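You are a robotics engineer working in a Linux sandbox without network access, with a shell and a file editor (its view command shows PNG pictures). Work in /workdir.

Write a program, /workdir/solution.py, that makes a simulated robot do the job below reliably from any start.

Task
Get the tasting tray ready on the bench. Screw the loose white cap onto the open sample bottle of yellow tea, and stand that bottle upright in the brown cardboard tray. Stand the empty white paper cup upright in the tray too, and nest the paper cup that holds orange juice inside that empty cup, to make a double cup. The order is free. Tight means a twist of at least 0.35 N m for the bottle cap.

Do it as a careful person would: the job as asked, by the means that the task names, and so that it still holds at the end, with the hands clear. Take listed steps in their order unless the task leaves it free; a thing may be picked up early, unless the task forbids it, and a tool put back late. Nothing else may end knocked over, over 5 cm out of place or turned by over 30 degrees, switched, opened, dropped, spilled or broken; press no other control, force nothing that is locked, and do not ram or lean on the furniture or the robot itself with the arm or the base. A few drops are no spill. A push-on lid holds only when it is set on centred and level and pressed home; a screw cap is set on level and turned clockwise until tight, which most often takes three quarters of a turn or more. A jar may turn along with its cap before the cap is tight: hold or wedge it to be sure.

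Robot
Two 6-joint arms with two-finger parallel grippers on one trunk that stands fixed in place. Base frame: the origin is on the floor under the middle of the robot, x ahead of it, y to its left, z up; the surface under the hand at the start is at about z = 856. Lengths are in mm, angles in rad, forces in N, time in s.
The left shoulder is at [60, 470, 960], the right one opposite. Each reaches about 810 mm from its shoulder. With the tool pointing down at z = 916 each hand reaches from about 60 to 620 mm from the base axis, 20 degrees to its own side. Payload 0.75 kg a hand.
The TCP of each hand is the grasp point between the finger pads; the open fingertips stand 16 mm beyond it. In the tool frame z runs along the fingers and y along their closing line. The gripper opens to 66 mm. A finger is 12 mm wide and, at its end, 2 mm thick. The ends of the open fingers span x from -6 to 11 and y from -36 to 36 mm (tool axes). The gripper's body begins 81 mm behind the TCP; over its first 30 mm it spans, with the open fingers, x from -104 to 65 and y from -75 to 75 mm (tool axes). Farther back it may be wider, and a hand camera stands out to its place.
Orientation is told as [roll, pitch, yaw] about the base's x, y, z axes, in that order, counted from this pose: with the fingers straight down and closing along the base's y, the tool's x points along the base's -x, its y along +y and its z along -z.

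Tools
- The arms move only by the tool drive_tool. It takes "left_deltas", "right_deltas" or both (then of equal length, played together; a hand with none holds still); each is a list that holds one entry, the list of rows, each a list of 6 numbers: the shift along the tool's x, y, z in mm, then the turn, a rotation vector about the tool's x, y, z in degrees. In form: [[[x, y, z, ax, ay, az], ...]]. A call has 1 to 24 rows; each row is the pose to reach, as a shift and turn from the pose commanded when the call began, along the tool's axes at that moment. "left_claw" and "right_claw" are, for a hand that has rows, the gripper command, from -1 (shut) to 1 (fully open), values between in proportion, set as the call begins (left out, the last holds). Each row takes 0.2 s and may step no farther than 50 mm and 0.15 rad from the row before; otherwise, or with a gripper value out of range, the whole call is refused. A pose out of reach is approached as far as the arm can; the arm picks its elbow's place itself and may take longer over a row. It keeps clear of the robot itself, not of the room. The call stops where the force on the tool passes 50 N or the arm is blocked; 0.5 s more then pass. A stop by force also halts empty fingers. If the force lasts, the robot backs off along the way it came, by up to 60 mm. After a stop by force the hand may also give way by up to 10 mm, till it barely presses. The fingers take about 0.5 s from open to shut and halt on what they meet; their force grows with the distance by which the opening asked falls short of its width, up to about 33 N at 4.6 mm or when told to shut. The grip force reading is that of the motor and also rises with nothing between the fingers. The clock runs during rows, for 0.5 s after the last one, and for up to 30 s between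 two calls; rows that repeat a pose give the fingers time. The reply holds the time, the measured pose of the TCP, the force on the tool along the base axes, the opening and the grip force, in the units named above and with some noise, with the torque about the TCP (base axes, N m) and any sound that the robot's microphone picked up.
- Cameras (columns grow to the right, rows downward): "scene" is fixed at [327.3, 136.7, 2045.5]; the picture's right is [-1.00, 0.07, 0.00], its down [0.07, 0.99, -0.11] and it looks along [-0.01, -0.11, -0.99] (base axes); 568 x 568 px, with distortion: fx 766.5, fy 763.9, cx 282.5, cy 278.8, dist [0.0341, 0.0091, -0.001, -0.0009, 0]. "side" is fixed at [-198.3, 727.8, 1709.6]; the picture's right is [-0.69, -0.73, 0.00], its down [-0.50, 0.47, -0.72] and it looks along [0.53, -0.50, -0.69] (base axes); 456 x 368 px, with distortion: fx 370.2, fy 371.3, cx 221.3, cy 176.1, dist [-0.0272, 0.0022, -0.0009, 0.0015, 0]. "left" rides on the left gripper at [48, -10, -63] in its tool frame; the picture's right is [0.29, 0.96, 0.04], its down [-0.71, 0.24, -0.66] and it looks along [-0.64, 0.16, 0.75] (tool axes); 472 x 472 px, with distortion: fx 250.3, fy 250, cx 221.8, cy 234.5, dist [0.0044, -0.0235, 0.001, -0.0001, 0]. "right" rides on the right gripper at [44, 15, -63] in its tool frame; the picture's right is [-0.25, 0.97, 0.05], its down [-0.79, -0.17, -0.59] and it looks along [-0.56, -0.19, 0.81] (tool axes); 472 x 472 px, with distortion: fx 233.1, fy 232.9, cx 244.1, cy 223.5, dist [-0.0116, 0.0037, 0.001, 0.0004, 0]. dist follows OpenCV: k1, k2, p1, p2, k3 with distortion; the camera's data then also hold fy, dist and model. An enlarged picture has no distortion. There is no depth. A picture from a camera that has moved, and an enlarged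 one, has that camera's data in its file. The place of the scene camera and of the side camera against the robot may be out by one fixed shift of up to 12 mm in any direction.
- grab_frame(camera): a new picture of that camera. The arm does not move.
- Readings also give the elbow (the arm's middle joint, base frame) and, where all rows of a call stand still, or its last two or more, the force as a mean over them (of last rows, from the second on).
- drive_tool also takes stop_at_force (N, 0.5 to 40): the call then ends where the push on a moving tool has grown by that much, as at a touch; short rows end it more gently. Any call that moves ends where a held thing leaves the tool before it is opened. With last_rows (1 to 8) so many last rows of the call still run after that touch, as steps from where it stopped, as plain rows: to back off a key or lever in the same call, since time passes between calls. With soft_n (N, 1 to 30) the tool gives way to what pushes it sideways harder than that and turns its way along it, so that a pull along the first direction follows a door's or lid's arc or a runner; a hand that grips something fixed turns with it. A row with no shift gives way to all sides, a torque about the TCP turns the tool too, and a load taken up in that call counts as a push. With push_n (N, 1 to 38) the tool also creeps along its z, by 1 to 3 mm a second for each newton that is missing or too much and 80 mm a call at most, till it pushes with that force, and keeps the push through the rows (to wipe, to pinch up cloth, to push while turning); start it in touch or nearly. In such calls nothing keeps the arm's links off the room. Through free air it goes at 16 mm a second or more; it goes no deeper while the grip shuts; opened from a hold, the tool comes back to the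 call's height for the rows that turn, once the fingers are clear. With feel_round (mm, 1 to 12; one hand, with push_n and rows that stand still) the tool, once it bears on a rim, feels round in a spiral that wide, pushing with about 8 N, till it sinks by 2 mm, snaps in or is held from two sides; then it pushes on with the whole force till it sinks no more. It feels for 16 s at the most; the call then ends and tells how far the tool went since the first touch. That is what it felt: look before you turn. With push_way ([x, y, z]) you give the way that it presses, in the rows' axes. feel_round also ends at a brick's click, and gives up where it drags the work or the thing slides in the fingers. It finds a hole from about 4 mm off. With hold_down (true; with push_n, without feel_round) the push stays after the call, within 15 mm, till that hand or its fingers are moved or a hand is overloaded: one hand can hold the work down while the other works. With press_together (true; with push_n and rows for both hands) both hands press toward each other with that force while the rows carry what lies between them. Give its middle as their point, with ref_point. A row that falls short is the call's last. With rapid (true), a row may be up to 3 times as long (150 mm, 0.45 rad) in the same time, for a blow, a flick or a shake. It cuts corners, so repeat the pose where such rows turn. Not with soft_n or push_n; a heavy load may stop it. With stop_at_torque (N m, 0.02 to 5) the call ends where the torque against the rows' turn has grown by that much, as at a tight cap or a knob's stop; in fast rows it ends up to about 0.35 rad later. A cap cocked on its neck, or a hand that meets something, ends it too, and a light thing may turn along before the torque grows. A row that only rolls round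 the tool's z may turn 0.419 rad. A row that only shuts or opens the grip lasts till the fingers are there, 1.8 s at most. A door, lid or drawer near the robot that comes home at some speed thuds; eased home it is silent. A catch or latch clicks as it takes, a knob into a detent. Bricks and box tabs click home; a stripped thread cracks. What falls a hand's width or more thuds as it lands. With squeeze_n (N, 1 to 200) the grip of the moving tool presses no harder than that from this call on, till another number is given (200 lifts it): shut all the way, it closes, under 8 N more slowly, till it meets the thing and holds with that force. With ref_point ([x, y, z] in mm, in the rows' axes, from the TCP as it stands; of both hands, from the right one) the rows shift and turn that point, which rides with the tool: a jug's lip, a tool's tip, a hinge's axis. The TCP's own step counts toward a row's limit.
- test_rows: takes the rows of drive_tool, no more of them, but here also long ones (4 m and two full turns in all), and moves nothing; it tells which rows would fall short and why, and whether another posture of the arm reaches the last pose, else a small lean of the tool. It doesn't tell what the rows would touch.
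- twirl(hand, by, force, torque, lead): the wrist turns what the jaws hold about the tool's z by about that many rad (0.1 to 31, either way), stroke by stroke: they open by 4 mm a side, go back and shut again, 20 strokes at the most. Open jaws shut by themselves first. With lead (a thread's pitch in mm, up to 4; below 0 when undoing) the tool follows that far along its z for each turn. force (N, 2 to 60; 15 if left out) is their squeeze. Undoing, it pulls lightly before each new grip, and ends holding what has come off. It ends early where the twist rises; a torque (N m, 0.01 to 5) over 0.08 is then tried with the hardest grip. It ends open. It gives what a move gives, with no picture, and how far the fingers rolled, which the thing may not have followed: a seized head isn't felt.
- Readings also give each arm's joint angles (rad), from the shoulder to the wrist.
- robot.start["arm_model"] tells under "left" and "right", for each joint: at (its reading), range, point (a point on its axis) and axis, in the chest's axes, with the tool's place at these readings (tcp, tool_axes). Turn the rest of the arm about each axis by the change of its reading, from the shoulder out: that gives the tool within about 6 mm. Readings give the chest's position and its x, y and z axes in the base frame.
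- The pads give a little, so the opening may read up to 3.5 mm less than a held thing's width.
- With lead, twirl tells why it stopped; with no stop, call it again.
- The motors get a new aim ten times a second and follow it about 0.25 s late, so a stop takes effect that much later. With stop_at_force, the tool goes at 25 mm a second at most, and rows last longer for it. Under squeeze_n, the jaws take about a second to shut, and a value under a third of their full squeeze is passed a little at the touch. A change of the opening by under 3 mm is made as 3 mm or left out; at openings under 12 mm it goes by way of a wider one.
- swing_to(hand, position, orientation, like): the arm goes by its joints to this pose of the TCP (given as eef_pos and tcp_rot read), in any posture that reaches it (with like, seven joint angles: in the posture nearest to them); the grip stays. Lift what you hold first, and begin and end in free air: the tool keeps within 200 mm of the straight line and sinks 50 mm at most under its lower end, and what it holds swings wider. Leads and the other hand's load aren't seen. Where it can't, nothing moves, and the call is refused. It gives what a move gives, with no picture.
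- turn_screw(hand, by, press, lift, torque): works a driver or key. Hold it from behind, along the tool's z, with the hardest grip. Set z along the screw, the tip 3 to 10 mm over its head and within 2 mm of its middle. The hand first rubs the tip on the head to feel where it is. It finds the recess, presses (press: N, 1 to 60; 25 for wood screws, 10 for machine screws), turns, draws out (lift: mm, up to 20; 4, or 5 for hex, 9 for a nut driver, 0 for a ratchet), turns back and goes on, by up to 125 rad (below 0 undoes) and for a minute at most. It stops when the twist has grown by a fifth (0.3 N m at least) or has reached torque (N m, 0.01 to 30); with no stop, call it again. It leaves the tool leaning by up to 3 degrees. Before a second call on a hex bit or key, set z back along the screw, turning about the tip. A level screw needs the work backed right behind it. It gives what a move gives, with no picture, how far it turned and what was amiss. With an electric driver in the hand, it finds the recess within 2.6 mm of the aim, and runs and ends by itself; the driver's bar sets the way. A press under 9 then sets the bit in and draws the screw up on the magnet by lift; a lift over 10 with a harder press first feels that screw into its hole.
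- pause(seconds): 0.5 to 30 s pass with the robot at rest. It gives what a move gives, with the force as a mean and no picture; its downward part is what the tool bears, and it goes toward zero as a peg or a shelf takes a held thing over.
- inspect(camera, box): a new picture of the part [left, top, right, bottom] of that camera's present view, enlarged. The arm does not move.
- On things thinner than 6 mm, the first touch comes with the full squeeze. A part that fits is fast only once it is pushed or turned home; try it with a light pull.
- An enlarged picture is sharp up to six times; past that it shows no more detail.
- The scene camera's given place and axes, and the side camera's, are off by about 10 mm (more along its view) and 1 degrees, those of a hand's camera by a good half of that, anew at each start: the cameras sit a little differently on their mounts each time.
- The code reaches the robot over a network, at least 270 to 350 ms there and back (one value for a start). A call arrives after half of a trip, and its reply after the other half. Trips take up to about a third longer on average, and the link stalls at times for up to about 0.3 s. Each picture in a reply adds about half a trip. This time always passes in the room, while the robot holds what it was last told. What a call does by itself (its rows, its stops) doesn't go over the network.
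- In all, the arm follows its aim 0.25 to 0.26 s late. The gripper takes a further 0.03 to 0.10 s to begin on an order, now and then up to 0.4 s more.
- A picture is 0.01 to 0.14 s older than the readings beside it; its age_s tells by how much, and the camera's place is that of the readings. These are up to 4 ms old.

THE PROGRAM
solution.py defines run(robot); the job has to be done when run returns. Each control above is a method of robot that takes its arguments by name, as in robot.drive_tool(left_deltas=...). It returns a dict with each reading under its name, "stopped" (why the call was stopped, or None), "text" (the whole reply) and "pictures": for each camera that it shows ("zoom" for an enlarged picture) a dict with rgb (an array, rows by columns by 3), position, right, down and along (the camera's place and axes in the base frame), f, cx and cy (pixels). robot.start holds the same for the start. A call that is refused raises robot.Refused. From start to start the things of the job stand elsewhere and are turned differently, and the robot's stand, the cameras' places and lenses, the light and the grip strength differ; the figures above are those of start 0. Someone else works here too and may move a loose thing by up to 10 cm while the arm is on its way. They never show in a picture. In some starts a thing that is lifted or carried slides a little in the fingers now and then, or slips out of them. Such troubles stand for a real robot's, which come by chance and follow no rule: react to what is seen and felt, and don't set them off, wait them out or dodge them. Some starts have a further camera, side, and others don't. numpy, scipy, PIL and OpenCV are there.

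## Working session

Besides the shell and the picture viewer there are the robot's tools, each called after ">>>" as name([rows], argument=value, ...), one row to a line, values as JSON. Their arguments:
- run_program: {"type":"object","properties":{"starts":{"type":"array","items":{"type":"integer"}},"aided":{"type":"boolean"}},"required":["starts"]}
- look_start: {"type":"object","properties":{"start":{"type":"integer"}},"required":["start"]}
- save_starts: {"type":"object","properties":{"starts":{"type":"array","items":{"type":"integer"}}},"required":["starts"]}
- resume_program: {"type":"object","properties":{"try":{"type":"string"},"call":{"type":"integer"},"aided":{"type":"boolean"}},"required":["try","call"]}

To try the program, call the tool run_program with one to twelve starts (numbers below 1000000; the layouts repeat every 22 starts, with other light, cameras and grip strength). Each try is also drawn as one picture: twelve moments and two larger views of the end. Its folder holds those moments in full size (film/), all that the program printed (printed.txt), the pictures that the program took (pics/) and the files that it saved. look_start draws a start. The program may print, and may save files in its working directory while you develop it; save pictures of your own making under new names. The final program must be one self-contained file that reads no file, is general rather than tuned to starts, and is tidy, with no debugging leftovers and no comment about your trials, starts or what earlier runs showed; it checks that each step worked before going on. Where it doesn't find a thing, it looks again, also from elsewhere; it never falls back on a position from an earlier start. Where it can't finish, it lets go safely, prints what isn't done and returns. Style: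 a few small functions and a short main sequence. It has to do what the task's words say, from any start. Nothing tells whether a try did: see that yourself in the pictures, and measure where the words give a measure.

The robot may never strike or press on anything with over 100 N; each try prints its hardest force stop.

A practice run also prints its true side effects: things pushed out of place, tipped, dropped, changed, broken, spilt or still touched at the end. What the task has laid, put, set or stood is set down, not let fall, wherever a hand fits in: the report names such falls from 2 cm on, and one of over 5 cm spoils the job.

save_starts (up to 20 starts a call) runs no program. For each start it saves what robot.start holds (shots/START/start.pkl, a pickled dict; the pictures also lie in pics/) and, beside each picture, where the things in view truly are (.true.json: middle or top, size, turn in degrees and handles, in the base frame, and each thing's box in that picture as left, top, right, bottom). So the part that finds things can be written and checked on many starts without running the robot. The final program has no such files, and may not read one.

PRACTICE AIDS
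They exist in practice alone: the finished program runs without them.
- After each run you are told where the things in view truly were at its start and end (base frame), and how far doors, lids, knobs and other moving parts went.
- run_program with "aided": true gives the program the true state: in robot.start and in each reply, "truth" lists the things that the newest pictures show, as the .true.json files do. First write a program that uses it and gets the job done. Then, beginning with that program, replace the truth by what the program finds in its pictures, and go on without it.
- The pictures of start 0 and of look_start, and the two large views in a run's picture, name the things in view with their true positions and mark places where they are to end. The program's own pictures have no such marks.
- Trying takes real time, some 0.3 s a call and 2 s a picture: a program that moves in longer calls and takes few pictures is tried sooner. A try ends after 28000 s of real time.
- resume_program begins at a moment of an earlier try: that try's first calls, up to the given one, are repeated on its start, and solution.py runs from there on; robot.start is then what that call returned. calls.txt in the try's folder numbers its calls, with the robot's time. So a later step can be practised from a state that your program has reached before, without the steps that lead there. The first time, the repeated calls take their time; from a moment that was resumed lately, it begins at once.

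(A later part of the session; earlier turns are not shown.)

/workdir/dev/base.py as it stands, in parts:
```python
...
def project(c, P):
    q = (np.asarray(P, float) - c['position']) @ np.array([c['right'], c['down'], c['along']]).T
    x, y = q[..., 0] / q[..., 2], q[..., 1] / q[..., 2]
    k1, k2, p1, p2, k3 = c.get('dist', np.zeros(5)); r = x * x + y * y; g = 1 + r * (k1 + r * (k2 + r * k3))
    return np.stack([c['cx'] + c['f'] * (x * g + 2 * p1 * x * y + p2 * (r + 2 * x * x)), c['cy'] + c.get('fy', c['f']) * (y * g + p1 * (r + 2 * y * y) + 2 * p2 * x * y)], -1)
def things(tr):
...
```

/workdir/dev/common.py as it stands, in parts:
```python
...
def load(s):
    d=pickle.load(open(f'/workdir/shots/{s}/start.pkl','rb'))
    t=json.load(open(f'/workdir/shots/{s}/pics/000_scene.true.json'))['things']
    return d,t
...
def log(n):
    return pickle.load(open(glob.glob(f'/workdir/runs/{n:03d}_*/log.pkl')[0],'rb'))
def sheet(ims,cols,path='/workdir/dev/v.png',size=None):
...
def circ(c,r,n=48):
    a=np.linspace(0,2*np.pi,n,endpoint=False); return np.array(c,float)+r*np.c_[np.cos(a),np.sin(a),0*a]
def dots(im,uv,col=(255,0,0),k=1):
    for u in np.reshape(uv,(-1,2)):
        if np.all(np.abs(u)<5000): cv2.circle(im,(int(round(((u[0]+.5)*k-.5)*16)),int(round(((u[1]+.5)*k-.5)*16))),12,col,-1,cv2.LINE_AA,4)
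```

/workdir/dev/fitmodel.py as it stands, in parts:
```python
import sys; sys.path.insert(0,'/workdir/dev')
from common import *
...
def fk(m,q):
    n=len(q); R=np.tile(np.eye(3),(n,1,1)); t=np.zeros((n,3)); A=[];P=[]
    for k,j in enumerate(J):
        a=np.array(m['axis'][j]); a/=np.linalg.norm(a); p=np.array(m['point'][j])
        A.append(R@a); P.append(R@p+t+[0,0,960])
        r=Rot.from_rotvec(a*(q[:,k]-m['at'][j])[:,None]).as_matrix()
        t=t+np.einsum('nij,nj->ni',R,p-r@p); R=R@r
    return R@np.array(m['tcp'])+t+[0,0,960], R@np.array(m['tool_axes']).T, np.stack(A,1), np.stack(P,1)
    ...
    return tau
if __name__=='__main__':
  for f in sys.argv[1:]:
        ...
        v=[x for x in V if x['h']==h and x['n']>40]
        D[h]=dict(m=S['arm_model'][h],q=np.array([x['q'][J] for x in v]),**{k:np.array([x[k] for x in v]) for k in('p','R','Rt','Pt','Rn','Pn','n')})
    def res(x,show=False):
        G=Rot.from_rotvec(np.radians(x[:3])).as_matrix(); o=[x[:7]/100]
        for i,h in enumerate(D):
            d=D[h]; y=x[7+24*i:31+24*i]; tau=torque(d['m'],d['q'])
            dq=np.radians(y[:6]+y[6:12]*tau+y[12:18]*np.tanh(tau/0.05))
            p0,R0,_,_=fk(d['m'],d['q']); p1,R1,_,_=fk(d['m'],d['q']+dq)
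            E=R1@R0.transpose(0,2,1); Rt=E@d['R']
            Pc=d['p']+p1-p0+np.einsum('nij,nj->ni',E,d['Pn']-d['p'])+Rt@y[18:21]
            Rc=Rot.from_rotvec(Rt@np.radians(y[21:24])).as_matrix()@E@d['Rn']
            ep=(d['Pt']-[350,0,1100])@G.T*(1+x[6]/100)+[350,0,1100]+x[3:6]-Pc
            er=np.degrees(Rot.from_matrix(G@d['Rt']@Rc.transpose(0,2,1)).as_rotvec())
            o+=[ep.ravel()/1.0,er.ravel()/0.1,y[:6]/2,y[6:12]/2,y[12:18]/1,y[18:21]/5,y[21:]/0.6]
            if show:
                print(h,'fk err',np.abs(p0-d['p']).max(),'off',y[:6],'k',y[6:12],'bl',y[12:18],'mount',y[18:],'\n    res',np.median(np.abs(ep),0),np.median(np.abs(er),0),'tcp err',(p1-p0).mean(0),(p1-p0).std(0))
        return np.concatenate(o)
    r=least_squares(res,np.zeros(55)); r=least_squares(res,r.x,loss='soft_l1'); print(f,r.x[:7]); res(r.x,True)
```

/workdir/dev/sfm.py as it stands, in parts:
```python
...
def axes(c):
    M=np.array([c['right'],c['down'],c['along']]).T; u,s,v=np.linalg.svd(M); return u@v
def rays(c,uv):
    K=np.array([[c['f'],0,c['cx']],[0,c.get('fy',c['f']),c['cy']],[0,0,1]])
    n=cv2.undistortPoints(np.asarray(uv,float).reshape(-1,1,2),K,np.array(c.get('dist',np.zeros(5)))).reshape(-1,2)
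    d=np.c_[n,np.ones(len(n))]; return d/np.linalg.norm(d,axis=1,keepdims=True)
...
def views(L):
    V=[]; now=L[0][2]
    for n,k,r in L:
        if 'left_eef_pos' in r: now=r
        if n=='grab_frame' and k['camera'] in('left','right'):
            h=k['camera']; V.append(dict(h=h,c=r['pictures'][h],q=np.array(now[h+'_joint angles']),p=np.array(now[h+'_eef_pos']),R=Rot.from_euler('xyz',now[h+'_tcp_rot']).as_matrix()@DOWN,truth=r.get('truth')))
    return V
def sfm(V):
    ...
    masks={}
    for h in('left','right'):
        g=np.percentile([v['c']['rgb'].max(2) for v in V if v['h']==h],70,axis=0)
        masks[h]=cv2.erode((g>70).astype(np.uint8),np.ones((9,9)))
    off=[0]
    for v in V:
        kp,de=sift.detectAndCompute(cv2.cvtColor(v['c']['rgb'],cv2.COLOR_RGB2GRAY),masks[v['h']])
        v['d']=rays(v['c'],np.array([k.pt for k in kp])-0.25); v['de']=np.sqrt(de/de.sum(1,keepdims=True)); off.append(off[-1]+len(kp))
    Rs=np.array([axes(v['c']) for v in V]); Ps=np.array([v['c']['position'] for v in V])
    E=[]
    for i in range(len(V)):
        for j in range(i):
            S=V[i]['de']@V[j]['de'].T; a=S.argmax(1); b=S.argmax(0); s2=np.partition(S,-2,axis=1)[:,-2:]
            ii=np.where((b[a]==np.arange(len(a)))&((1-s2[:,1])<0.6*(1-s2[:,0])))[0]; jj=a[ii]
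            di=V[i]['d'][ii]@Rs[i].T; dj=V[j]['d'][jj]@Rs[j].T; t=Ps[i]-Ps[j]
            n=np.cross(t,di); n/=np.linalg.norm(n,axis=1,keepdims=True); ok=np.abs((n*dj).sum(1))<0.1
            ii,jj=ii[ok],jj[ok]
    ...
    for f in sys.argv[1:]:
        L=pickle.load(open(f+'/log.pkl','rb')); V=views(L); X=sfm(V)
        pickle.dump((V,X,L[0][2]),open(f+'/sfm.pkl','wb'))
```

```bash
cd /workdir; cat > dev/cal1.py <<'E'
import sys,time; sys.path.insert(0,'/workdir/dev')
from common import *
from sfm import views,axes,rays
from fitmodel import fk,J
from scipy.optimize import least_squares
import scipy.sparse as sp
from scipy.sparse.csgraph import connected_components
from itertools import combinations
def unit(v): return v/np.linalg.norm(v,axis=-1,keepdims=True)
def prep(V,S,thr=0.02):
    sift=cv2.SIFT_create(2500,contrastThreshold=thr,enable_precise_upscale=True)
    for v in V:
        g=cv2.cvtColor(v['c']['rgb'],cv2.COLOR_RGB2GRAY)
        kp,de=sift.detectAndCompute(g,None)
        v['uv']=np.array([k.pt for k in kp]); v['d']=rays(v['c'],v['uv']); v['de']=np.sqrt(de/de.sum(1,keepdims=True))
        _,_,A,P=fk(S['arm_model'][v['h']],v['q'][J][None]); v['A'],v['P']=A[0],P[0]; v['Rn']=axes(v['c']); v['Pn']=v['c']['position']
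def poses(V,x):
    y=x.reshape(2,12)[[int(v['h']=='right') for v in V]]
    A=np.array([v['A'] for v in V]);P=np.array([v['P'] for v in V]); R=np.array([v['Rn'] for v in V]); p=np.array([v['Pn'] for v in V]); t=np.array([v['p'] for v in V])
    p=p+np.einsum('nij,nj->ni',R,y[:,6:9]); R=R@Rot.from_rotvec(y[:,9:],degrees=True).as_matrix(); Rt=np.array([v['R'] for v in V])
    for k in range(5,-1,-1):
        r=Rot.from_rotvec(A[:,k]*y[:,k,None],degrees=True); p=r.apply(p-P[:,k])+P[:,k]; t=r.apply(t-P[:,k])+P[:,k]; R=r.as_matrix()@R; Rt=r.as_matrix()@Rt
    return p,R,t,Rt
SIG=np.tile([1,.5,.5,1.5,1.5,1.2,5,5,5,.35,.35,.35],2)
def cal(V):
    off=np.cumsum([0]+[len(v['d']) for v in V]); E=[]
    for i,j in combinations(range(len(V)),2):
        S=V[i]['de']@V[j]['de'].T; a=S.argmax(1); s2=np.partition(S,-2,axis=1)[:,-2:]
        ii=np.where((S.argmax(0)[a]==np.arange(len(a)))&((1-s2[:,1])<0.6*(1-s2[:,0]))&(np.linalg.norm(V[i]['uv']-V[j]['uv'][a],axis=1)>4))[0]
        E.append(np.c_[ii+off[i],a[ii]+off[j]])
    E=np.vstack(E); cam=np.repeat(np.arange(len(V)),np.diff(off)); D=np.vstack([v['d'] for v in V])
    def lines(x,k):
        p,R,_,_=poses(V,x*SIG); return p[cam[k]],np.einsum('...ij,...j->...i',R[cam[k]],D[k])
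    def epi(x):
        p,d=lines(x,E); n=np.cross(unit(p[:,1]-p[:,0])[:,None],d)
        return (n[:,0]*d[:,1]).sum(1)/np.sqrt((n**2).sum((1,2)))
    def soft(r,s): return np.sign(r)*np.sqrt(np.log1p((r/s)**2))
    x=np.zeros(24)
    for s in(0.04,0.01,0.002):
        E=E[np.abs(epi(x))<5*s]
        x=least_squares(lambda x:np.r_[soft(epi(x),s),x],x,max_nfev=8).x
    x1=x; E=E[np.abs(epi(x))<0.004]; N=off[-1]
    _,lab=connected_components(sp.coo_matrix((np.ones(len(E)),E.T),(N,N)),directed=False)
    k=np.where(np.bincount(lab)[lab]>=3)[0]
    def tri(x):
        p,d=lines(x,k); A=np.eye(3)-d[:,:,None]*d[:,None,:]
        X=np.linalg.solve((G@A.reshape(-1,9)).reshape(-1,3,3)+1e-9*np.eye(3),(G@np.einsum('nij,nj->ni',A,p))[...,None])[...,0]
        return unit(X[pt]-p)-d
    for s in(0.02,0.008,0.004):
        _,pt=np.unique(lab[k],return_inverse=True); G=sp.csr_matrix((np.ones(len(k)),(pt,np.arange(len(k)))))
        k=k[np.linalg.norm(tri(x),axis=1)<s]; k=k[np.bincount(lab[k])[lab[k]]>=3]
        _,pt=np.unique(lab[k],return_inverse=True); G=sp.csr_matrix((np.ones(len(k)),(pt,np.arange(len(k)))))
        r=least_squares(lambda x:np.r_[soft(tri(x).ravel(),0.0015),x],x,max_nfev=8); x=r.x
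    return x1*SIG,x*SIG,len(E),len(k)
if __name__=='__main__':
  np.set_printoptions(suppress=True,precision=2,linewidth=200)
  for f in sys.argv[1:]:
    L=pickle.load(open(f+'/log.pkl','rb')); V=views(L); prep(V,L[0][2])
    x1,xf,a,b=cal(V); print(f,a,b,'\n',xf.reshape(2,12)); pickle.dump(xf,open(f+'/cal.pkl','wb'))
    def rep(x):
        p,R,t,Rt=poses(V,x); p0,R0,t0,Rt0=poses(V,xf); e=t-t0
        return 'tcp %.1f %.1f rot %.2f mount %s'%(np.linalg.norm(e,axis=1).mean(),np.linalg.norm(e-e.mean(0),axis=1).mean(),np.degrees(Rot.from_matrix(Rt@Rt0.transpose(0,2,1)).magnitude().mean()),np.linalg.norm((x-xf).reshape(2,12)[:,6:9],axis=1))
    for o in range(3):
        t=time.time(); x1,x2,a,b=cal(V[o::3]); print(a,b,rep(x1),'|',rep(x2),'%.1f'%(time.time()-t))
E
time python3 dev/cal1.py runs/004_start*
```

```text
runs/004_start2 62650 16685 
 [[-1.06 -0.53  0.19  1.43  0.73 -0.47  5.05  9.16  3.72 -0.55  0.15  0.1 ]
 [ 0.67 -0.39  0.09 -0.33 -1.7   0.25  5.94  6.48  4.34 -0.17  0.31 -0.04]]
6759 3657 tcp 0.5 0.2 rot 0.11 mount [0.82 0.76] | tcp 0.4 0.2 rot 0.10 mount [1.64 0.42] 4.2
5427 2781 tcp 1.3 0.7 rot 0.11 mount [1.53 1.31] | tcp 0.4 0.3 rot 0.13 mount [0.92 0.37] 3.0
6697 3390 tcp 0.7 0.6 rot 0.17 mount [1.09 1.23] | tcp 0.6 0.4 rot 0.08 mount [0.7  0.98] 3.9
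runs/004_start3 64758 17341 
 [[ 0.4   0.35 -0.55 -1.06  0.86  0.21  1.23  5.4   1.53  0.48 -0.11  0.49]
 [ 0.43  0.36 -0.29 -1.44  0.82  0.75  3.52 -1.23 -7.49 -0.18 -0.21  0.38]]
7364 3809 tcp 0.7 0.6 rot 0.55 mount [0.87 1.29] | tcp 0.9 0.4 rot 0.53 mount [0.71 0.39] 3.4
5749 3007 tcp 0.9 0.5 rot 0.41 mount [0.51 1.81] | tcp 0.8 0.7 rot 0.36 mount [0.89 0.58] 2.4
6206 3305 tcp 0.3 0.3 rot 0.43 mount [0.25 1.14] | tcp 0.4 0.3 rot 0.35 mount [0.76 1.64] 3.3
runs/004_start7 52240 14136 
 [[-1.8  -0.15 -0.37  2.82  0.97 -0.22  0.38 -2.71  3.87 -0.05  0.86 -0.86]
 [ 1.16  0.   -0.23 -0.67 -3.13  1.85 -3.71  0.19 -1.02 -0.64  0.29 -0.15]]
5657 3186 tcp 0.8 0.6 rot 0.93 mount [0.79 1.2 ] | tcp 0.8 0.4 rot 0.92 mount [1.99 1.36] 3.0
4341 2354 tcp 0.9 0.8 rot 0.63 mount [2.6  2.81] | tcp 0.5 0.4 rot 0.56 mount [2.74 3.18] 2.3
5201 2629 tcp 0.9 0.6 rot 0.64 mount [1.5 1.8] | tcp 1.0 0.8 rot 0.83 mount [0.53 0.73] 2.4
runs/004_start8 66805 17124 
 [[ 0.38 -0.04 -0.07 -1.1  -0.41  0.35 -0.26 -0.   -5.28 -0.19 -0.   -0.42]
 [ 0.22 -0.15  0.29 -0.66 -0.72 -1.25  0.71 -2.05  5.78  0.33  1.13 -0.34]]
7086 3759 tcp 0.5 0.3 rot 0.47 mount [1.94 1.06] | tcp 0.4 0.4 rot 0.43 mount [0.73 1.29] 3.9
5764 3318 tcp 0.9 0.7 rot 0.53 mount [1.25 0.95] | tcp 0.7 0.6 rot 0.56 mount [0.65 0.59] 2.9
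6365 3354 tcp 0.7 0.3 rot 0.39 mount [1.17 0.59] | tcp 0.6 0.3 rot 0.38 mount [0.84 0.24] 3.6
real	2m28.388s
user	4m17.262s
sys	0m2.241s
```

```bash
cd /workdir; cat > dev/t1.py <<'E'
import sys; sys.path.insert(0,'dev')
from cal1 import *
np.set_printoptions(suppress=True,precision=1,linewidth=200)
ims=[]
for f in sorted(glob.glob('runs/004_*')):
    L=pickle.load(open(f+'/log.pkl','rb')); V=views(L); T=things(L[0][2]['truth']); prep(V,L[0][2]); x=pickle.load(open(f+'/cal.pkl','rb'))
    p,R,_,_=poses(V,x); C=[dict(v['c'],position=p[i],right=R[i,:,0],down=R[i,:,1],along=R[i,:,2]) for i,v in enumerate(V)]
    pickle.dump((C,T),open(f+'/cams.pkl','wb'))
    for nm,rad,dz in(('cap',19.5,0),('bottle',19,-17),('cup1',29,0)):
        X=np.array([*T[nm]['centre'][:2],T[nm]['foot_top_z'][1]+dz])
        ok=[c for c in C if np.all(np.abs(project(c,X)-[236,120])<[180,80]) and (X-c['position'])@c['along']>0]
        ok.sort(key=lambda c:np.linalg.norm(c['position']-X))
        for c in ok[:2]:
            im=cv2.resize(c['rgb'],None,fx=4,fy=4,interpolation=cv2.INTER_CUBIC); dots(im,project(c,circ(X,rad,24)),k=4); u=(project(c,X)*4).astype(int)
            ims.append(im[max(0,u[1]-140):u[1]+140,u[0]-140:u[0]+140])
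sheet(ims,6,size=280)
E
python3 dev/t1.py
```

```text
(no output)
```

View /workdir/dev/v.png

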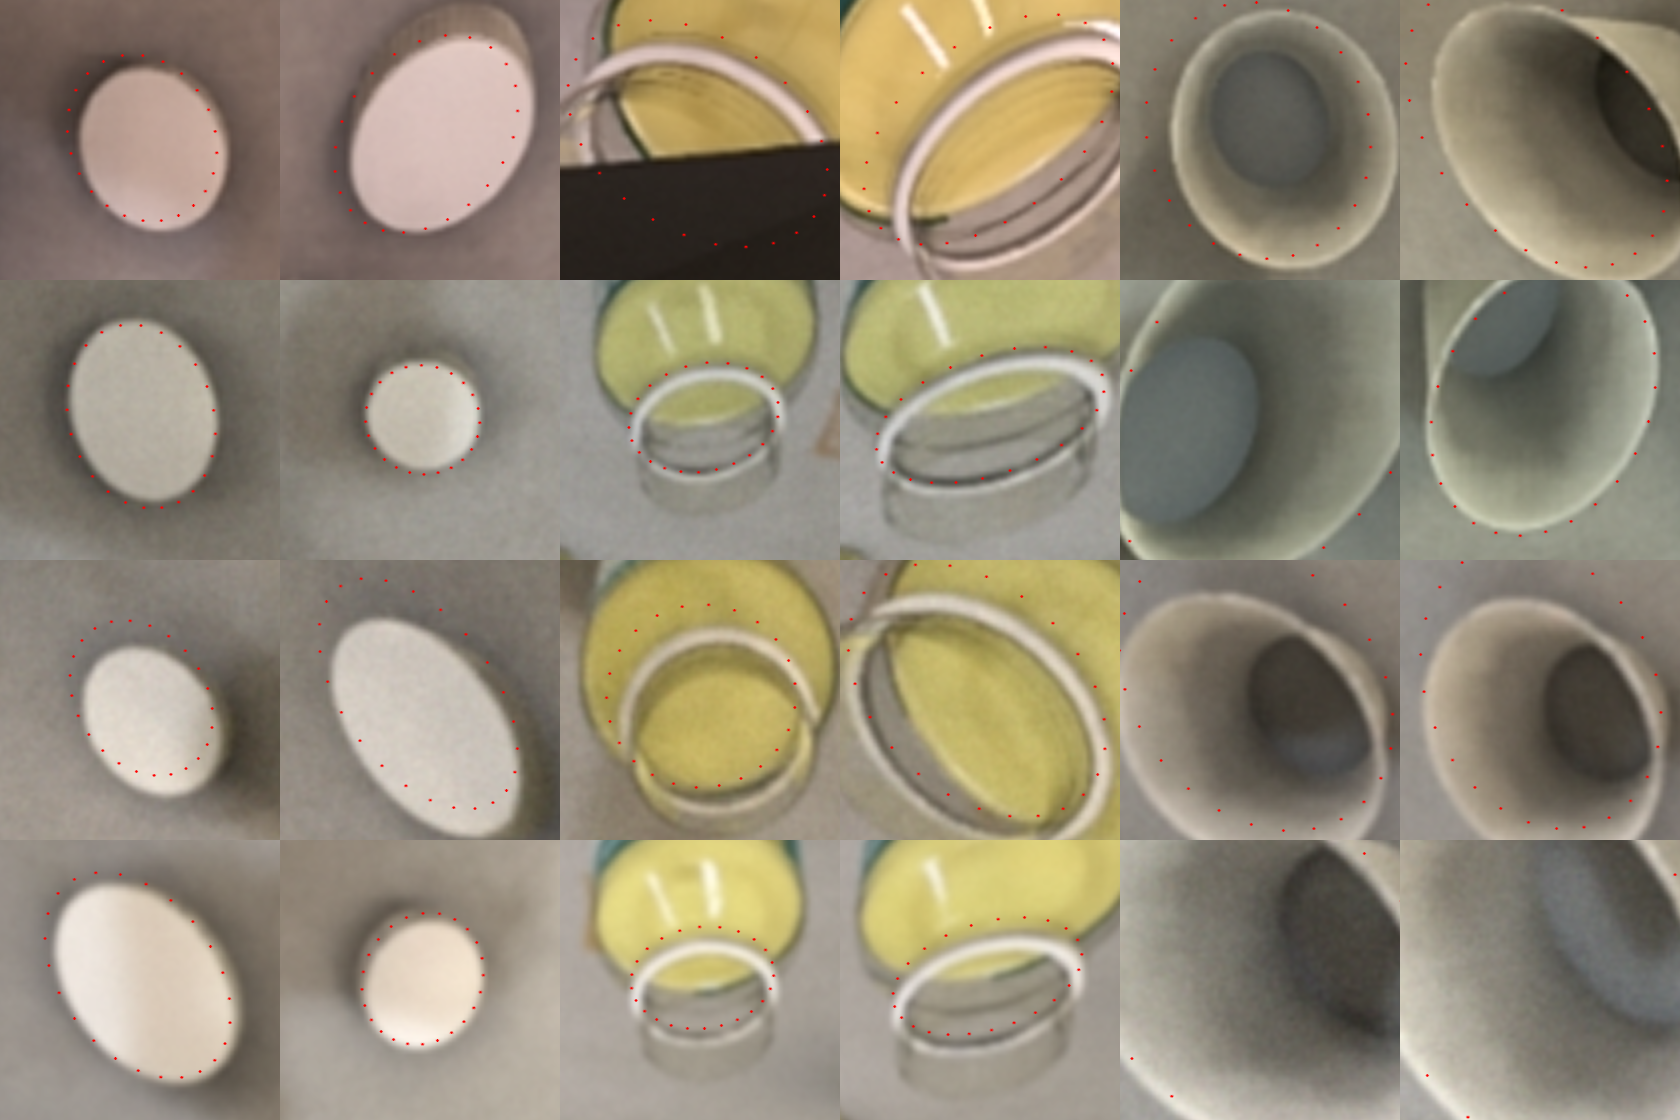

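```bash
cd /workdir; cat > dev/t2.py <<'E'
import sys; sys.path.insert(0,'dev')
from cal1 import *
from scipy.ndimage import map_coordinates, gaussian_filter1d
from scipy.optimize import minimize
np.set_printoptions(suppress=True,precision=1,linewidth=200)
def score(C,x,ridge=False):
    s=0
    for c in C:
        g=[map_coordinates(c['g'],project(c,circ(x[:3],x[3]+d,60)).T[::-1],order=1) for d in((-2,0,2) if ridge else(-.8,.8))]
        e=np.minimum(g[1]-g[0],g[1]-g[2]) if ridge else np.abs(g[0]-g[1]); s+=np.mean(e/(np.abs(e)+15)*(np.minimum(g[0],g[1])>45))
    return s/len(C)
if __name__=='__main__':
 for f in sorted(glob.glob('runs/004_*')):
    C,T=pickle.load(open(f+'/cams.pkl','rb'))
    for c in C: c['g']=c['rgb'].min(2).astype(float)
    for nm,rad,dz in(('cap',19,0),('bottle',18,-17),('cup1',29,0),('cup2',29,0)):
        X=np.array([*T[nm]['centre'][:2],T[nm]['foot_top_z'][1]+dz])
        ok=[c for c in C if np.all(np.abs(project(c,X)-[236,130])<[180,100]) and (X-c['position'])@c['along']>0][:12]
        best=max((score(ok,[*(X+d),rad],nm=='bottle'),tuple(d)) for d in np.mgrid[-3:10:3,-9:13:3,-3:10:3].reshape(3,-1).T)
        x0=np.r_[X+best[1],rad]
        r=minimize(lambda x:-score(ok,x,nm=='bottle'),x0,method='Nelder-Mead',options=dict(initial_simplex=x0+np.vstack([np.zeros(4),np.eye(4)]),xatol=.05,fatol=1e-4))
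        print(f,nm,X,len(ok),r.x[:3]-X,'%.2f %.2f'%(r.x[3],-r.fun))
E
python3 dev/t2.py
```

```text
runs/004_start2 cap [348.  79. 885.] 12 [1.6 3.2 2. ] 19.01 0.58
runs/004_start2 bottle [436. 252. 998.] 12 [-1.5  4.3  7.3] 18.26 0.37
runs/004_start2 cup1 [ 387. -298.  935.] 12 [6.2 3.7 2.6] 29.42 0.54
runs/004_start2 cup2 [ 537. -237.  935.] 12 [5.5 4.  3. ] 29.20 0.50
runs/004_start3 cap [332. 213. 869.] 12 [-1.7  0.4 -1.4] 19.08 0.72
runs/004_start3 bottle [511. 227. 982.] 12 [-0.7  0.6  3.2] 18.38 0.25
runs/004_start3 cup1 [ 409. -107.  919.] 12 [-0.6 -0.1 -0.5] 28.91 0.42
runs/004_start3 cup2 [ 518. -176.  919.] 12 [ 0.3 -0.1 -1. ] 29.20 0.41
runs/004_start7 cap [431. 152. 884.] 12 [4.  4.5 1.9] 19.05 0.70
runs/004_start7 bottle [409. 239. 997.] 12 [1.6 4.  5.7] 18.34 0.52
runs/004_start7 cup1 [ 315. -212.  934.] 12 [10.2  4.3  2.9] 28.67 0.43
runs/004_start7 cup2 [ 423. -176.  934.] 12 [9.2 5.2 3.5] 28.91 0.41
runs/004_start8 cap [325. 171. 874.] 12 [ 1.4  1.2 -0.2] 19.12 0.62
runs/004_start8 bottle [509. 213. 987.] 12 [1.4 0.9 4.1] 18.58 0.25
runs/004_start8 cup1 [ 329. -224.  924.] 11 [2.7 0.5 1.2] 28.64 0.43
runs/004_start8 cup2 [ 444. -273.  924.] 12 [2.3 0.3 0.4] 28.86 0.42
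```

```bash
cd /workdir; python3 - <<'E'
s=open('dev/fitmodel.py').read()
s=s.replace("y=x[7+24*i:31+24*i]","y=x[7+27*i:34+27*i]").replace("+Rt@y[18:21]","+Rt@y[18:21]+y[24:27]").replace("y[21:]/0.6]","y[21:24]/0.6,y[24:]/5]").replace("zeros(55)","zeros(61)")
open('/tmp/f3.py','w').write(s)
E
python3 /tmp/f3.py runs/004_start*
```

```text
runs/004_start2 [ 0.16 -0.44  1.19 23.41 15.94 -1.68 23.78]
left fk err 0.7476381094957105 off [-0.79 -0.44  0.16  1.47  0.73 -0.42] k [ 0.    0.01 -0.   -0.26  0.08  0.01] bl [ 0.   -0.11  0.04  0.02 -0.03  0.04] mount [-8.51  7.71 -2.07 -0.33 -0.44 -0.    0.5   0.49  1.71] 
    res [0.29 0.27 0.26] [0.01 0.03 0.01] tcp err [0.41 4.92 1.41] [4.24 1.92 1.5 ]
right fk err 0.6771277065195136 off [ 0.6  -0.57  0.27 -0.31 -1.7   0.13] k [ 0.    0.01 -0.04 -0.34 -0.01  0.01] bl [ 0.   -0.14  0.07  0.   -0.01  0.03] mount [-9.08  3.65 -1.43 -0.14 -0.13 -0.06 -0.56 -0.53 -1.71] 
    res [0.43 0.42 0.49] [0.03 0.03 0.04] tcp err [-2.1   4.29  5.66] [3.39 1.5  2.24]
runs/004_start3 [-0.01 -0.24 -0.52 12.4   1.92 -3.47 20.11]
left fk err 0.9551640550153024 off [ 0.56  0.18 -0.63 -1.06  0.87 -0.27] k [-0.   -0.    0.1   0.21  0.03 -0.02] bl [-0.    0.05 -0.15 -0.02 -0.   -0.14] mount [-5.16  3.56 -1.48 -0.14  0.44  0.02 -0.03 -0.72  0.24] 
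    res [0.32 0.47 0.31] [0.03 0.03 0.03] tcp err [-1.61 -0.37  1.44] [1.12 1.32 1.48]
right fk err 0.8795883381312706 off [ 0.37  0.01  0.06 -1.46  0.84  1.14] k [-0.    0.01 -0.03 -0.32  0.   -0.01] bl [ 0.    0.    0.02  0.04 -0.03 -0.03] mount [ 4.26  4.43 -6.08  0.   -0.15  0.06 -0.    0.71 -0.23] 
    res [0.32 0.34 0.29] [0.02 0.02 0.02] tcp err [-0.5  -2.08 -0.02] [0.89 1.87 1.57]
runs/004_start7 [ -0.28  -0.02   2.29  27.61  14.78 -12.82  29.64]
left fk err 1.253222536434123 off [-1.48 -0.14 -0.19  2.87  0.96  0.86] k [ 0.   -0.   -0.03  0.19  0.12 -0.  ] bl [-0.   -0.04 -0.05 -0.01 -0.   -0.01] mount [-0.09  1.35  4.98 -0.2   0.01 -0.11  0.82  2.27  0.41] 
    res [0.33 0.4  0.39] [0.03 0.03 0.04] tcp err [2.94 5.23 1.1 ] [6.7  3.39 2.51]
right fk err 0.8350519140067263 off [ 1.09 -0.18 -0.48 -0.69 -3.1   1.42] k [ 0.    0.01  0.14 -0.5  -0.24  0.01] bl [ 0.   -0.05 -0.12  0.01 -0.01  0.03] mount [ 0.92 -1.29 -1.17  0.01 -0.54  0.15 -0.89 -2.31 -0.37] 
    res [0.31 0.32 0.43] [0.04 0.02 0.04] tcp err [-1.07 10.85  5.37] [6.73 3.01 4.25]
runs/004_start8 [-0.2  -1.02  0.77 12.11  2.6  -4.63 14.13]
left fk err 0.7725810632362027 off [ 0.43 -0.15 -0.17 -1.19 -0.39  0.63] k [ 0.    0.    0.07  0.07  0.05 -0.03] bl [-0.   -0.04 -0.04 -0.01 -0.03 -0.16] mount [ 2.94 -0.38 -4.4   0.18 -0.28 -0.05 -0.05 -0.83  0.1 ] 
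    res [0.23 0.42 0.4 ] [0.03 0.03 0.03] tcp err [-0.4  -0.93  2.45] [2.46 1.21 1.14]
right fk err 0.7133076572995378 off [ 0.23 -0.28  0.35 -0.7  -0.69 -2.07] k [ 0.    0.01 -0.02  0.03  0.02  0.01] bl [ 0.   -0.07  0.09 -0.01 -0.01  0.02] mount [-2.06  0.47  5.56 -0.76  0.18 -0.13  0.02  0.82 -0.09] 
    res [0.21 0.33 0.43] [0.02 0.02 0.03] tcp err [-0.3   0.39  1.02] [1.68 0.71 0.99]
```

```bash
cd /workdir; mkdir -p src; cat > src/a_head.py <<'E'
"""Get the tasting tray ready: cap the sample bottle, stand it in the tray, and double the cups there.

The hands first look around and calibrate their joints and cameras from those pictures.
All places below are in that calibrated frame, in mm.
"""
from dataclasses import dataclass
from itertools import combinations

import cv2
import numpy as np
from scipy.optimize import least_squares
from scipy.spatial.transform import Rotation

UP = np.array([0.0, 0.0, 1.0])
FINGERS_DOWN = np.diag([-1.0, 1.0, -1.0])
JOINTS = [0, 1, 3, 4, 5, 6]  # the readings that belong to real joints
ROUGH_BENCH = 860.0
# Likely size of an arm's errors: joint zeros (deg), base shift, camera shift (mm), camera turn (deg).
ERROR_SIZE = np.array([1, .5, .5, 1.5, 1.5, 1.2, 2, 2, 2, 5, 5, 5, .35, .35, .01])
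# Where the left hand looks around (the right one mirrors it): x, y, height, lean, tilt, yaw.
SURVEY = [(290, 340, 290, 0, 0, -20), (390, 340, 250, 10, 20, 15), (450, 260, 230, 0, 0, -55),
          (440, 160, 230, -10, 25, -25), (350, 140, 260, 0, 5, 0), (290, 150, 220, 15, 40, -15),
          (270, 240, 230, -10, 15, 25), (350, 270, 230, 0, 45, -45), (340, 230, 270, 10, -10, -35),
          (300, 320, 220, -15, 15, -70), (260, 370, 260, 0, 30, -25)]


class Unfinished(Exception):
    """A step could not be done."""


def unit(v):
    return v / np.linalg.norm(v, axis=-1, keepdims=True)


def turn(degrees):
    return Rotation.from_rotvec(degrees, degrees=True).as_matrix()


def attitude(lean, tilt, yaw):
    """Tool axes for fingers that point `tilt` degrees from straight down, towards `yaw`."""
    return Rotation.from_euler("xyz", [lean, -tilt, yaw], degrees=True).as_matrix() @ FINGERS_DOWN


class View:
    """A picture of a hand camera, with the camera's place and axes."""

    def __init__(self, arm, picture):
        self.arm, self.rgb, self.joints = arm, picture["rgb"], arm.joint_lines()
        self.lens = np.array([[picture["f"], 0, picture["cx"]],
                              [0, picture.get("fy", picture["f"]), picture["cy"]], [0, 0, 1]])
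        self.dist = np.array(picture.get("dist", np.zeros(5)), float)
        self.read = (np.array(picture["position"]), np.array([picture[k] for k in ("right", "down", "along")]).T)
        self.tool_axes = arm.reading()[1]
        self.correct(arm.errors)

    def correct(self, errors):
        place = self.read[0] + self.tool_axes @ errors[9:12]
        axes = turn(self.tool_axes @ errors[12:]) @ self.read[1]
        self.place, self.axes = corrected(place, axes, self.joints, errors)

    def rays(self, pixels):
        flat = cv2.undistortPoints(pixels.reshape(-1, 1, 2), self.lens, self.dist)[:, 0]
        return unit(np.c_[flat, np.ones(len(flat))])

    def pixels(self, points):
        q = ((points - self.place) @ self.axes).astype(np.float32)
        depth = np.maximum(q[..., 2], 1e-3)
        x, y = np.clip(q[..., 0] / depth, -9, 9), np.clip(q[..., 1] / depth, -9, 9)
        k1, k2, p1, p2, k3 = self.dist.tolist()
        r = np.minimum(x * x + y * y, 2.0)
        gain = 1 + r * (k1 + r * (k2 + r * k3)) + 2 * (p1 * y + p2 * x)
        flat = np.stack([x * gain + p2 * r, y * gain + p1 * r], -1)
        return flat * np.float32(self.lens.diagonal()[:2]) + np.float32(self.lens[:2, 2])


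def corrected(place, axes, joints, errors):
    """Where a pose on the hand truly is, given the errors of the joints' zeros and of the arm's base."""
    spins = turn(joints[1] * errors[:6, None])
    for point, spin in zip(joints[0][::-1], spins[::-1]):
        place, axes = spin @ (place - point) + point, spin @ axes
    return place + errors[6:9], axes


class Arm:
    """One arm, moved by its calibrated pose. Both arms share the newest readings."""

    def __init__(self, robot, side, readings):
        self.robot, self.side, self.readings = robot, side, readings
        self.model = robot.start["arm_model"][side]
        self.shoulder = self.joint_lines()[0][1]
        self.sign = np.sign(self.shoulder[1])
        self.errors = np.zeros(len(ERROR_SIZE))

    def __getitem__(self, name):
        return np.array(self.readings[f"{self.side}_{name}"])

    def reading(self):
        return self["eef_pos"], Rotation.from_euler("xyz", self["tcp_rot"]).as_matrix() @ FINGERS_DOWN

    def pose(self):
        return corrected(*self.reading(), self.joint_lines(), self.errors)

    def joint_lines(self):
        """A point on each joint's axis, and that axis, from the shoulder out."""
        spin, shift, points, axes = np.eye(3), np.array(self.readings["chest position"]), [], []
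        for j in JOINTS:
            points.append(spin @ self.model["point"][j] + shift)
            axes.append(unit(spin @ self.model["axis"][j]))
            more = turn(axes[-1] * np.degrees(self["joint angles"][j] - self.model["at"][j]))
            spin, shift = more @ spin, more @ (shift - points[-1]) + points[-1]
        return np.array(points), np.array(axes)

    def facing(self, place, tilt):
        """Tool axes for fingers that point away from the shoulder, `tilt` degrees from straight down."""
        out = place - self.shoulder
        return attitude(0, tilt, np.degrees(np.arctan2(out[1], out[0])))

    def call(self, tool, **args):
        reply = getattr(self.robot, tool)(**args)
        self.readings.update(reply)
        return reply

    def drive(self, rows, claw=None, **options):
        options[f"{self.side}_deltas"] = [np.asarray(rows, float).tolist()]
        if claw is not None:
            options[f"{self.side}_claw"] = float(claw)
        return self.call("drive_tool", **options)

    def rows(self, place, axes, pace):
        """Rows that ease along the straight way to a pose, at about `pace` mm a row."""
        here, now = self.pose()
        step = np.r_[self.reading()[1].T @ (place - here), Rotation.from_matrix(now.T @ axes).as_rotvec(degrees=True)]
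        count = int(np.ceil(max(np.linalg.norm(step[:3]) / pace, np.linalg.norm(step[3:]) / 5.5, 1)))
        along = np.arange(1, min(count, 24) + 1)[:, None] / min(count, 24)
        return step * along ** 2 * (3 - 2 * along) * min(1, 24 / count)

    def move(self, place, axes, pace=30):
        for _ in range(4):
            rows = self.rows(place, axes, pace)
            reply = self.drive(rows)
            if len(rows) < 24:
                break
        return reply

    def look(self):
        return View(self, self.robot.grab_frame(camera=self.side)["pictures"][self.side])


def survey(arms):
    """Look at the bench from many poses with both hands."""
    views = []
    for x, y, height, lean, tilt, yaw in SURVEY:
        rows = [arm.rows(np.array([x, y * arm.sign, ROUGH_BENCH + height]),
                         attitude(lean * arm.sign, tilt, yaw * arm.sign), 30) for arm in arms]
        count = min(24, max(map(len, rows)) + 1)
        arms[0].call("drive_tool", **{f"{arm.side}_deltas": [np.pad(r, ((0, count - len(r)), (0, 0)), "edge").tolist()]
                                      for arm, r in zip(arms, rows)})
        views += [arm.look() for arm in arms]
    return views


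def match_features(views):
    """For each feature seen in two views: the two views' numbers and the two rays in camera axes."""
    sift = cv2.SIFT_create(1500, contrastThreshold=0.02, enable_precise_upscale=True)
    spots, looks, pairs, rays = [], [], [], []
    for view in views:
        keys, codes = sift.detectAndCompute(cv2.cvtColor(view.rgb, cv2.COLOR_RGB2GRAY), None)
        spots.append(np.array([key.pt for key in keys]))
        looks.append(np.sqrt(codes / codes.sum(1, keepdims=True)))
    for i, j in combinations(range(len(views)), 2):
        unlike = 1 - looks[i] @ looks[j].T
        best, two = unlike.argmin(1), np.partition(unlike, 1, axis=1)
        good = (unlike.argmin(0)[best] == np.arange(len(best))) & (two[:, 0] < 0.6 * two[:, 1])
        good &= np.linalg.norm(spots[i] - spots[j][best], axis=1) > 4  # the fingers never move in the picture
        if good.any():
            pairs += [(i, j)] * good.sum()
            rays.append(np.stack([views[i].rays(spots[i][good]), views[j].rays(spots[j][best[good]])], 1))
    return np.array(pairs), np.vstack(rays)


def calibrate(arms, views):
    """Find the errors of both arms that make the rays to the same feature meet."""
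    pairs, rays = match_features(views)

    def misses(guess):
        for arm, errors in zip(arms, guess.reshape(2, -1)):
            arm.errors = errors * ERROR_SIZE
        for view in views:
            view.correct(view.arm.errors)
        places = np.array([view.place for view in views])[pairs]
        ways = np.einsum("nkij,nkj->nki", np.array([view.axes for view in views])[pairs], rays)
        normals = np.cross(unit(places[:, 1] - places[:, 0])[:, None], ways)
        return (normals[:, 0] * ways[:, 1]).sum(1) / np.sqrt((normals ** 2).sum((1, 2)))

    def costs(guess, scale):
        miss = misses(guess) / scale
        return np.r_[np.sign(miss) * np.sqrt(np.log1p(miss ** 2)), guess]

    guess = np.zeros(2 * len(ERROR_SIZE))
    for scale in (0.04, 0.01, 0.003, 0.0012):
        near = np.abs(misses(guess)) < 5 * scale
        pairs, rays = pairs[near], rays[near]
        guess = least_squares(costs, guess, args=(scale,), max_nfev=8).x
    return np.sum(np.abs(misses(guess)) < 0.002)
E
cat > src/z_dev.py <<'E'


import pickle as _pk, time as _tm
np.set_printoptions(suppress=True, precision=1, linewidth=200)
class _Proxy:
    def __init__(s, r):
        s._r = r; s.start = r.start; s.Refused = r.Refused; s.log = [('start', {}, r.start)]; s.f = open('trace.txt', 'w')
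    def __getattr__(s, n):
        def f(**kw):
            rep = getattr(s._r, n)(**kw); s.log.append((n, kw, dict(rep)))
            h = kw.get('hand') or ('left' if 'left_deltas' in kw else 'right' if 'right_deltas' in kw else None)
            a = {k: ((len(v[0]), np.array(v[0][-1])) if k.endswith('deltas') else np.round(v, 2) if isinstance(v, (float, list)) else v) for k, v in kw.items()}
            line = f"{len(s.log) - 1} {rep.get('time', '')} {n} " + ' '.join(f'{k}={v[0]}x{v[1]}' if k.endswith('deltas') else f'{k}={v}' for k, v in a.items())
            if h and h + '_force' in rep: line += f" -> {rep[h + '_eef_pos']} F{rep[h + '_force']} Tz{rep[h + '_wrist_torque'][2]} w{rep[h + '_grip_width']} g{rep[h + '_grip_force']}"
            if n not in ('grab_frame', 'inspect'):
                line += ''.join(' !! ' + l for l in rep['text'].split('\n') if not l.startswith(('time', 'left_', 'right_', 'chest', 'left joints', 'right joints')))
                if rep.get('stopped'): line += ' STOP ' + str(rep['stopped'])
            print(line, file=s.f, flush=True)
            return rep
        return f
def note(*a):
    print('   #', *a, file=_P.f, flush=True)
_run = run
def run(robot):
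    global _P
    _P = _Proxy(robot)
    try: _run(_P)
    finally: _pk.dump(_P.log, open('log.pkl', 'wb'))
E
cat > dev/e4.py <<'E'
def run(robot):
    readings = dict(robot.start)
    arms = [Arm(robot, s, readings) for s in ("left", "right")]
    views = survey(arms)
    robot.grab_frame(camera='scene')
E
cat src/a_head.py dev/e4.py src/z_dev.py > solution.py
```

```text
(no output)
```

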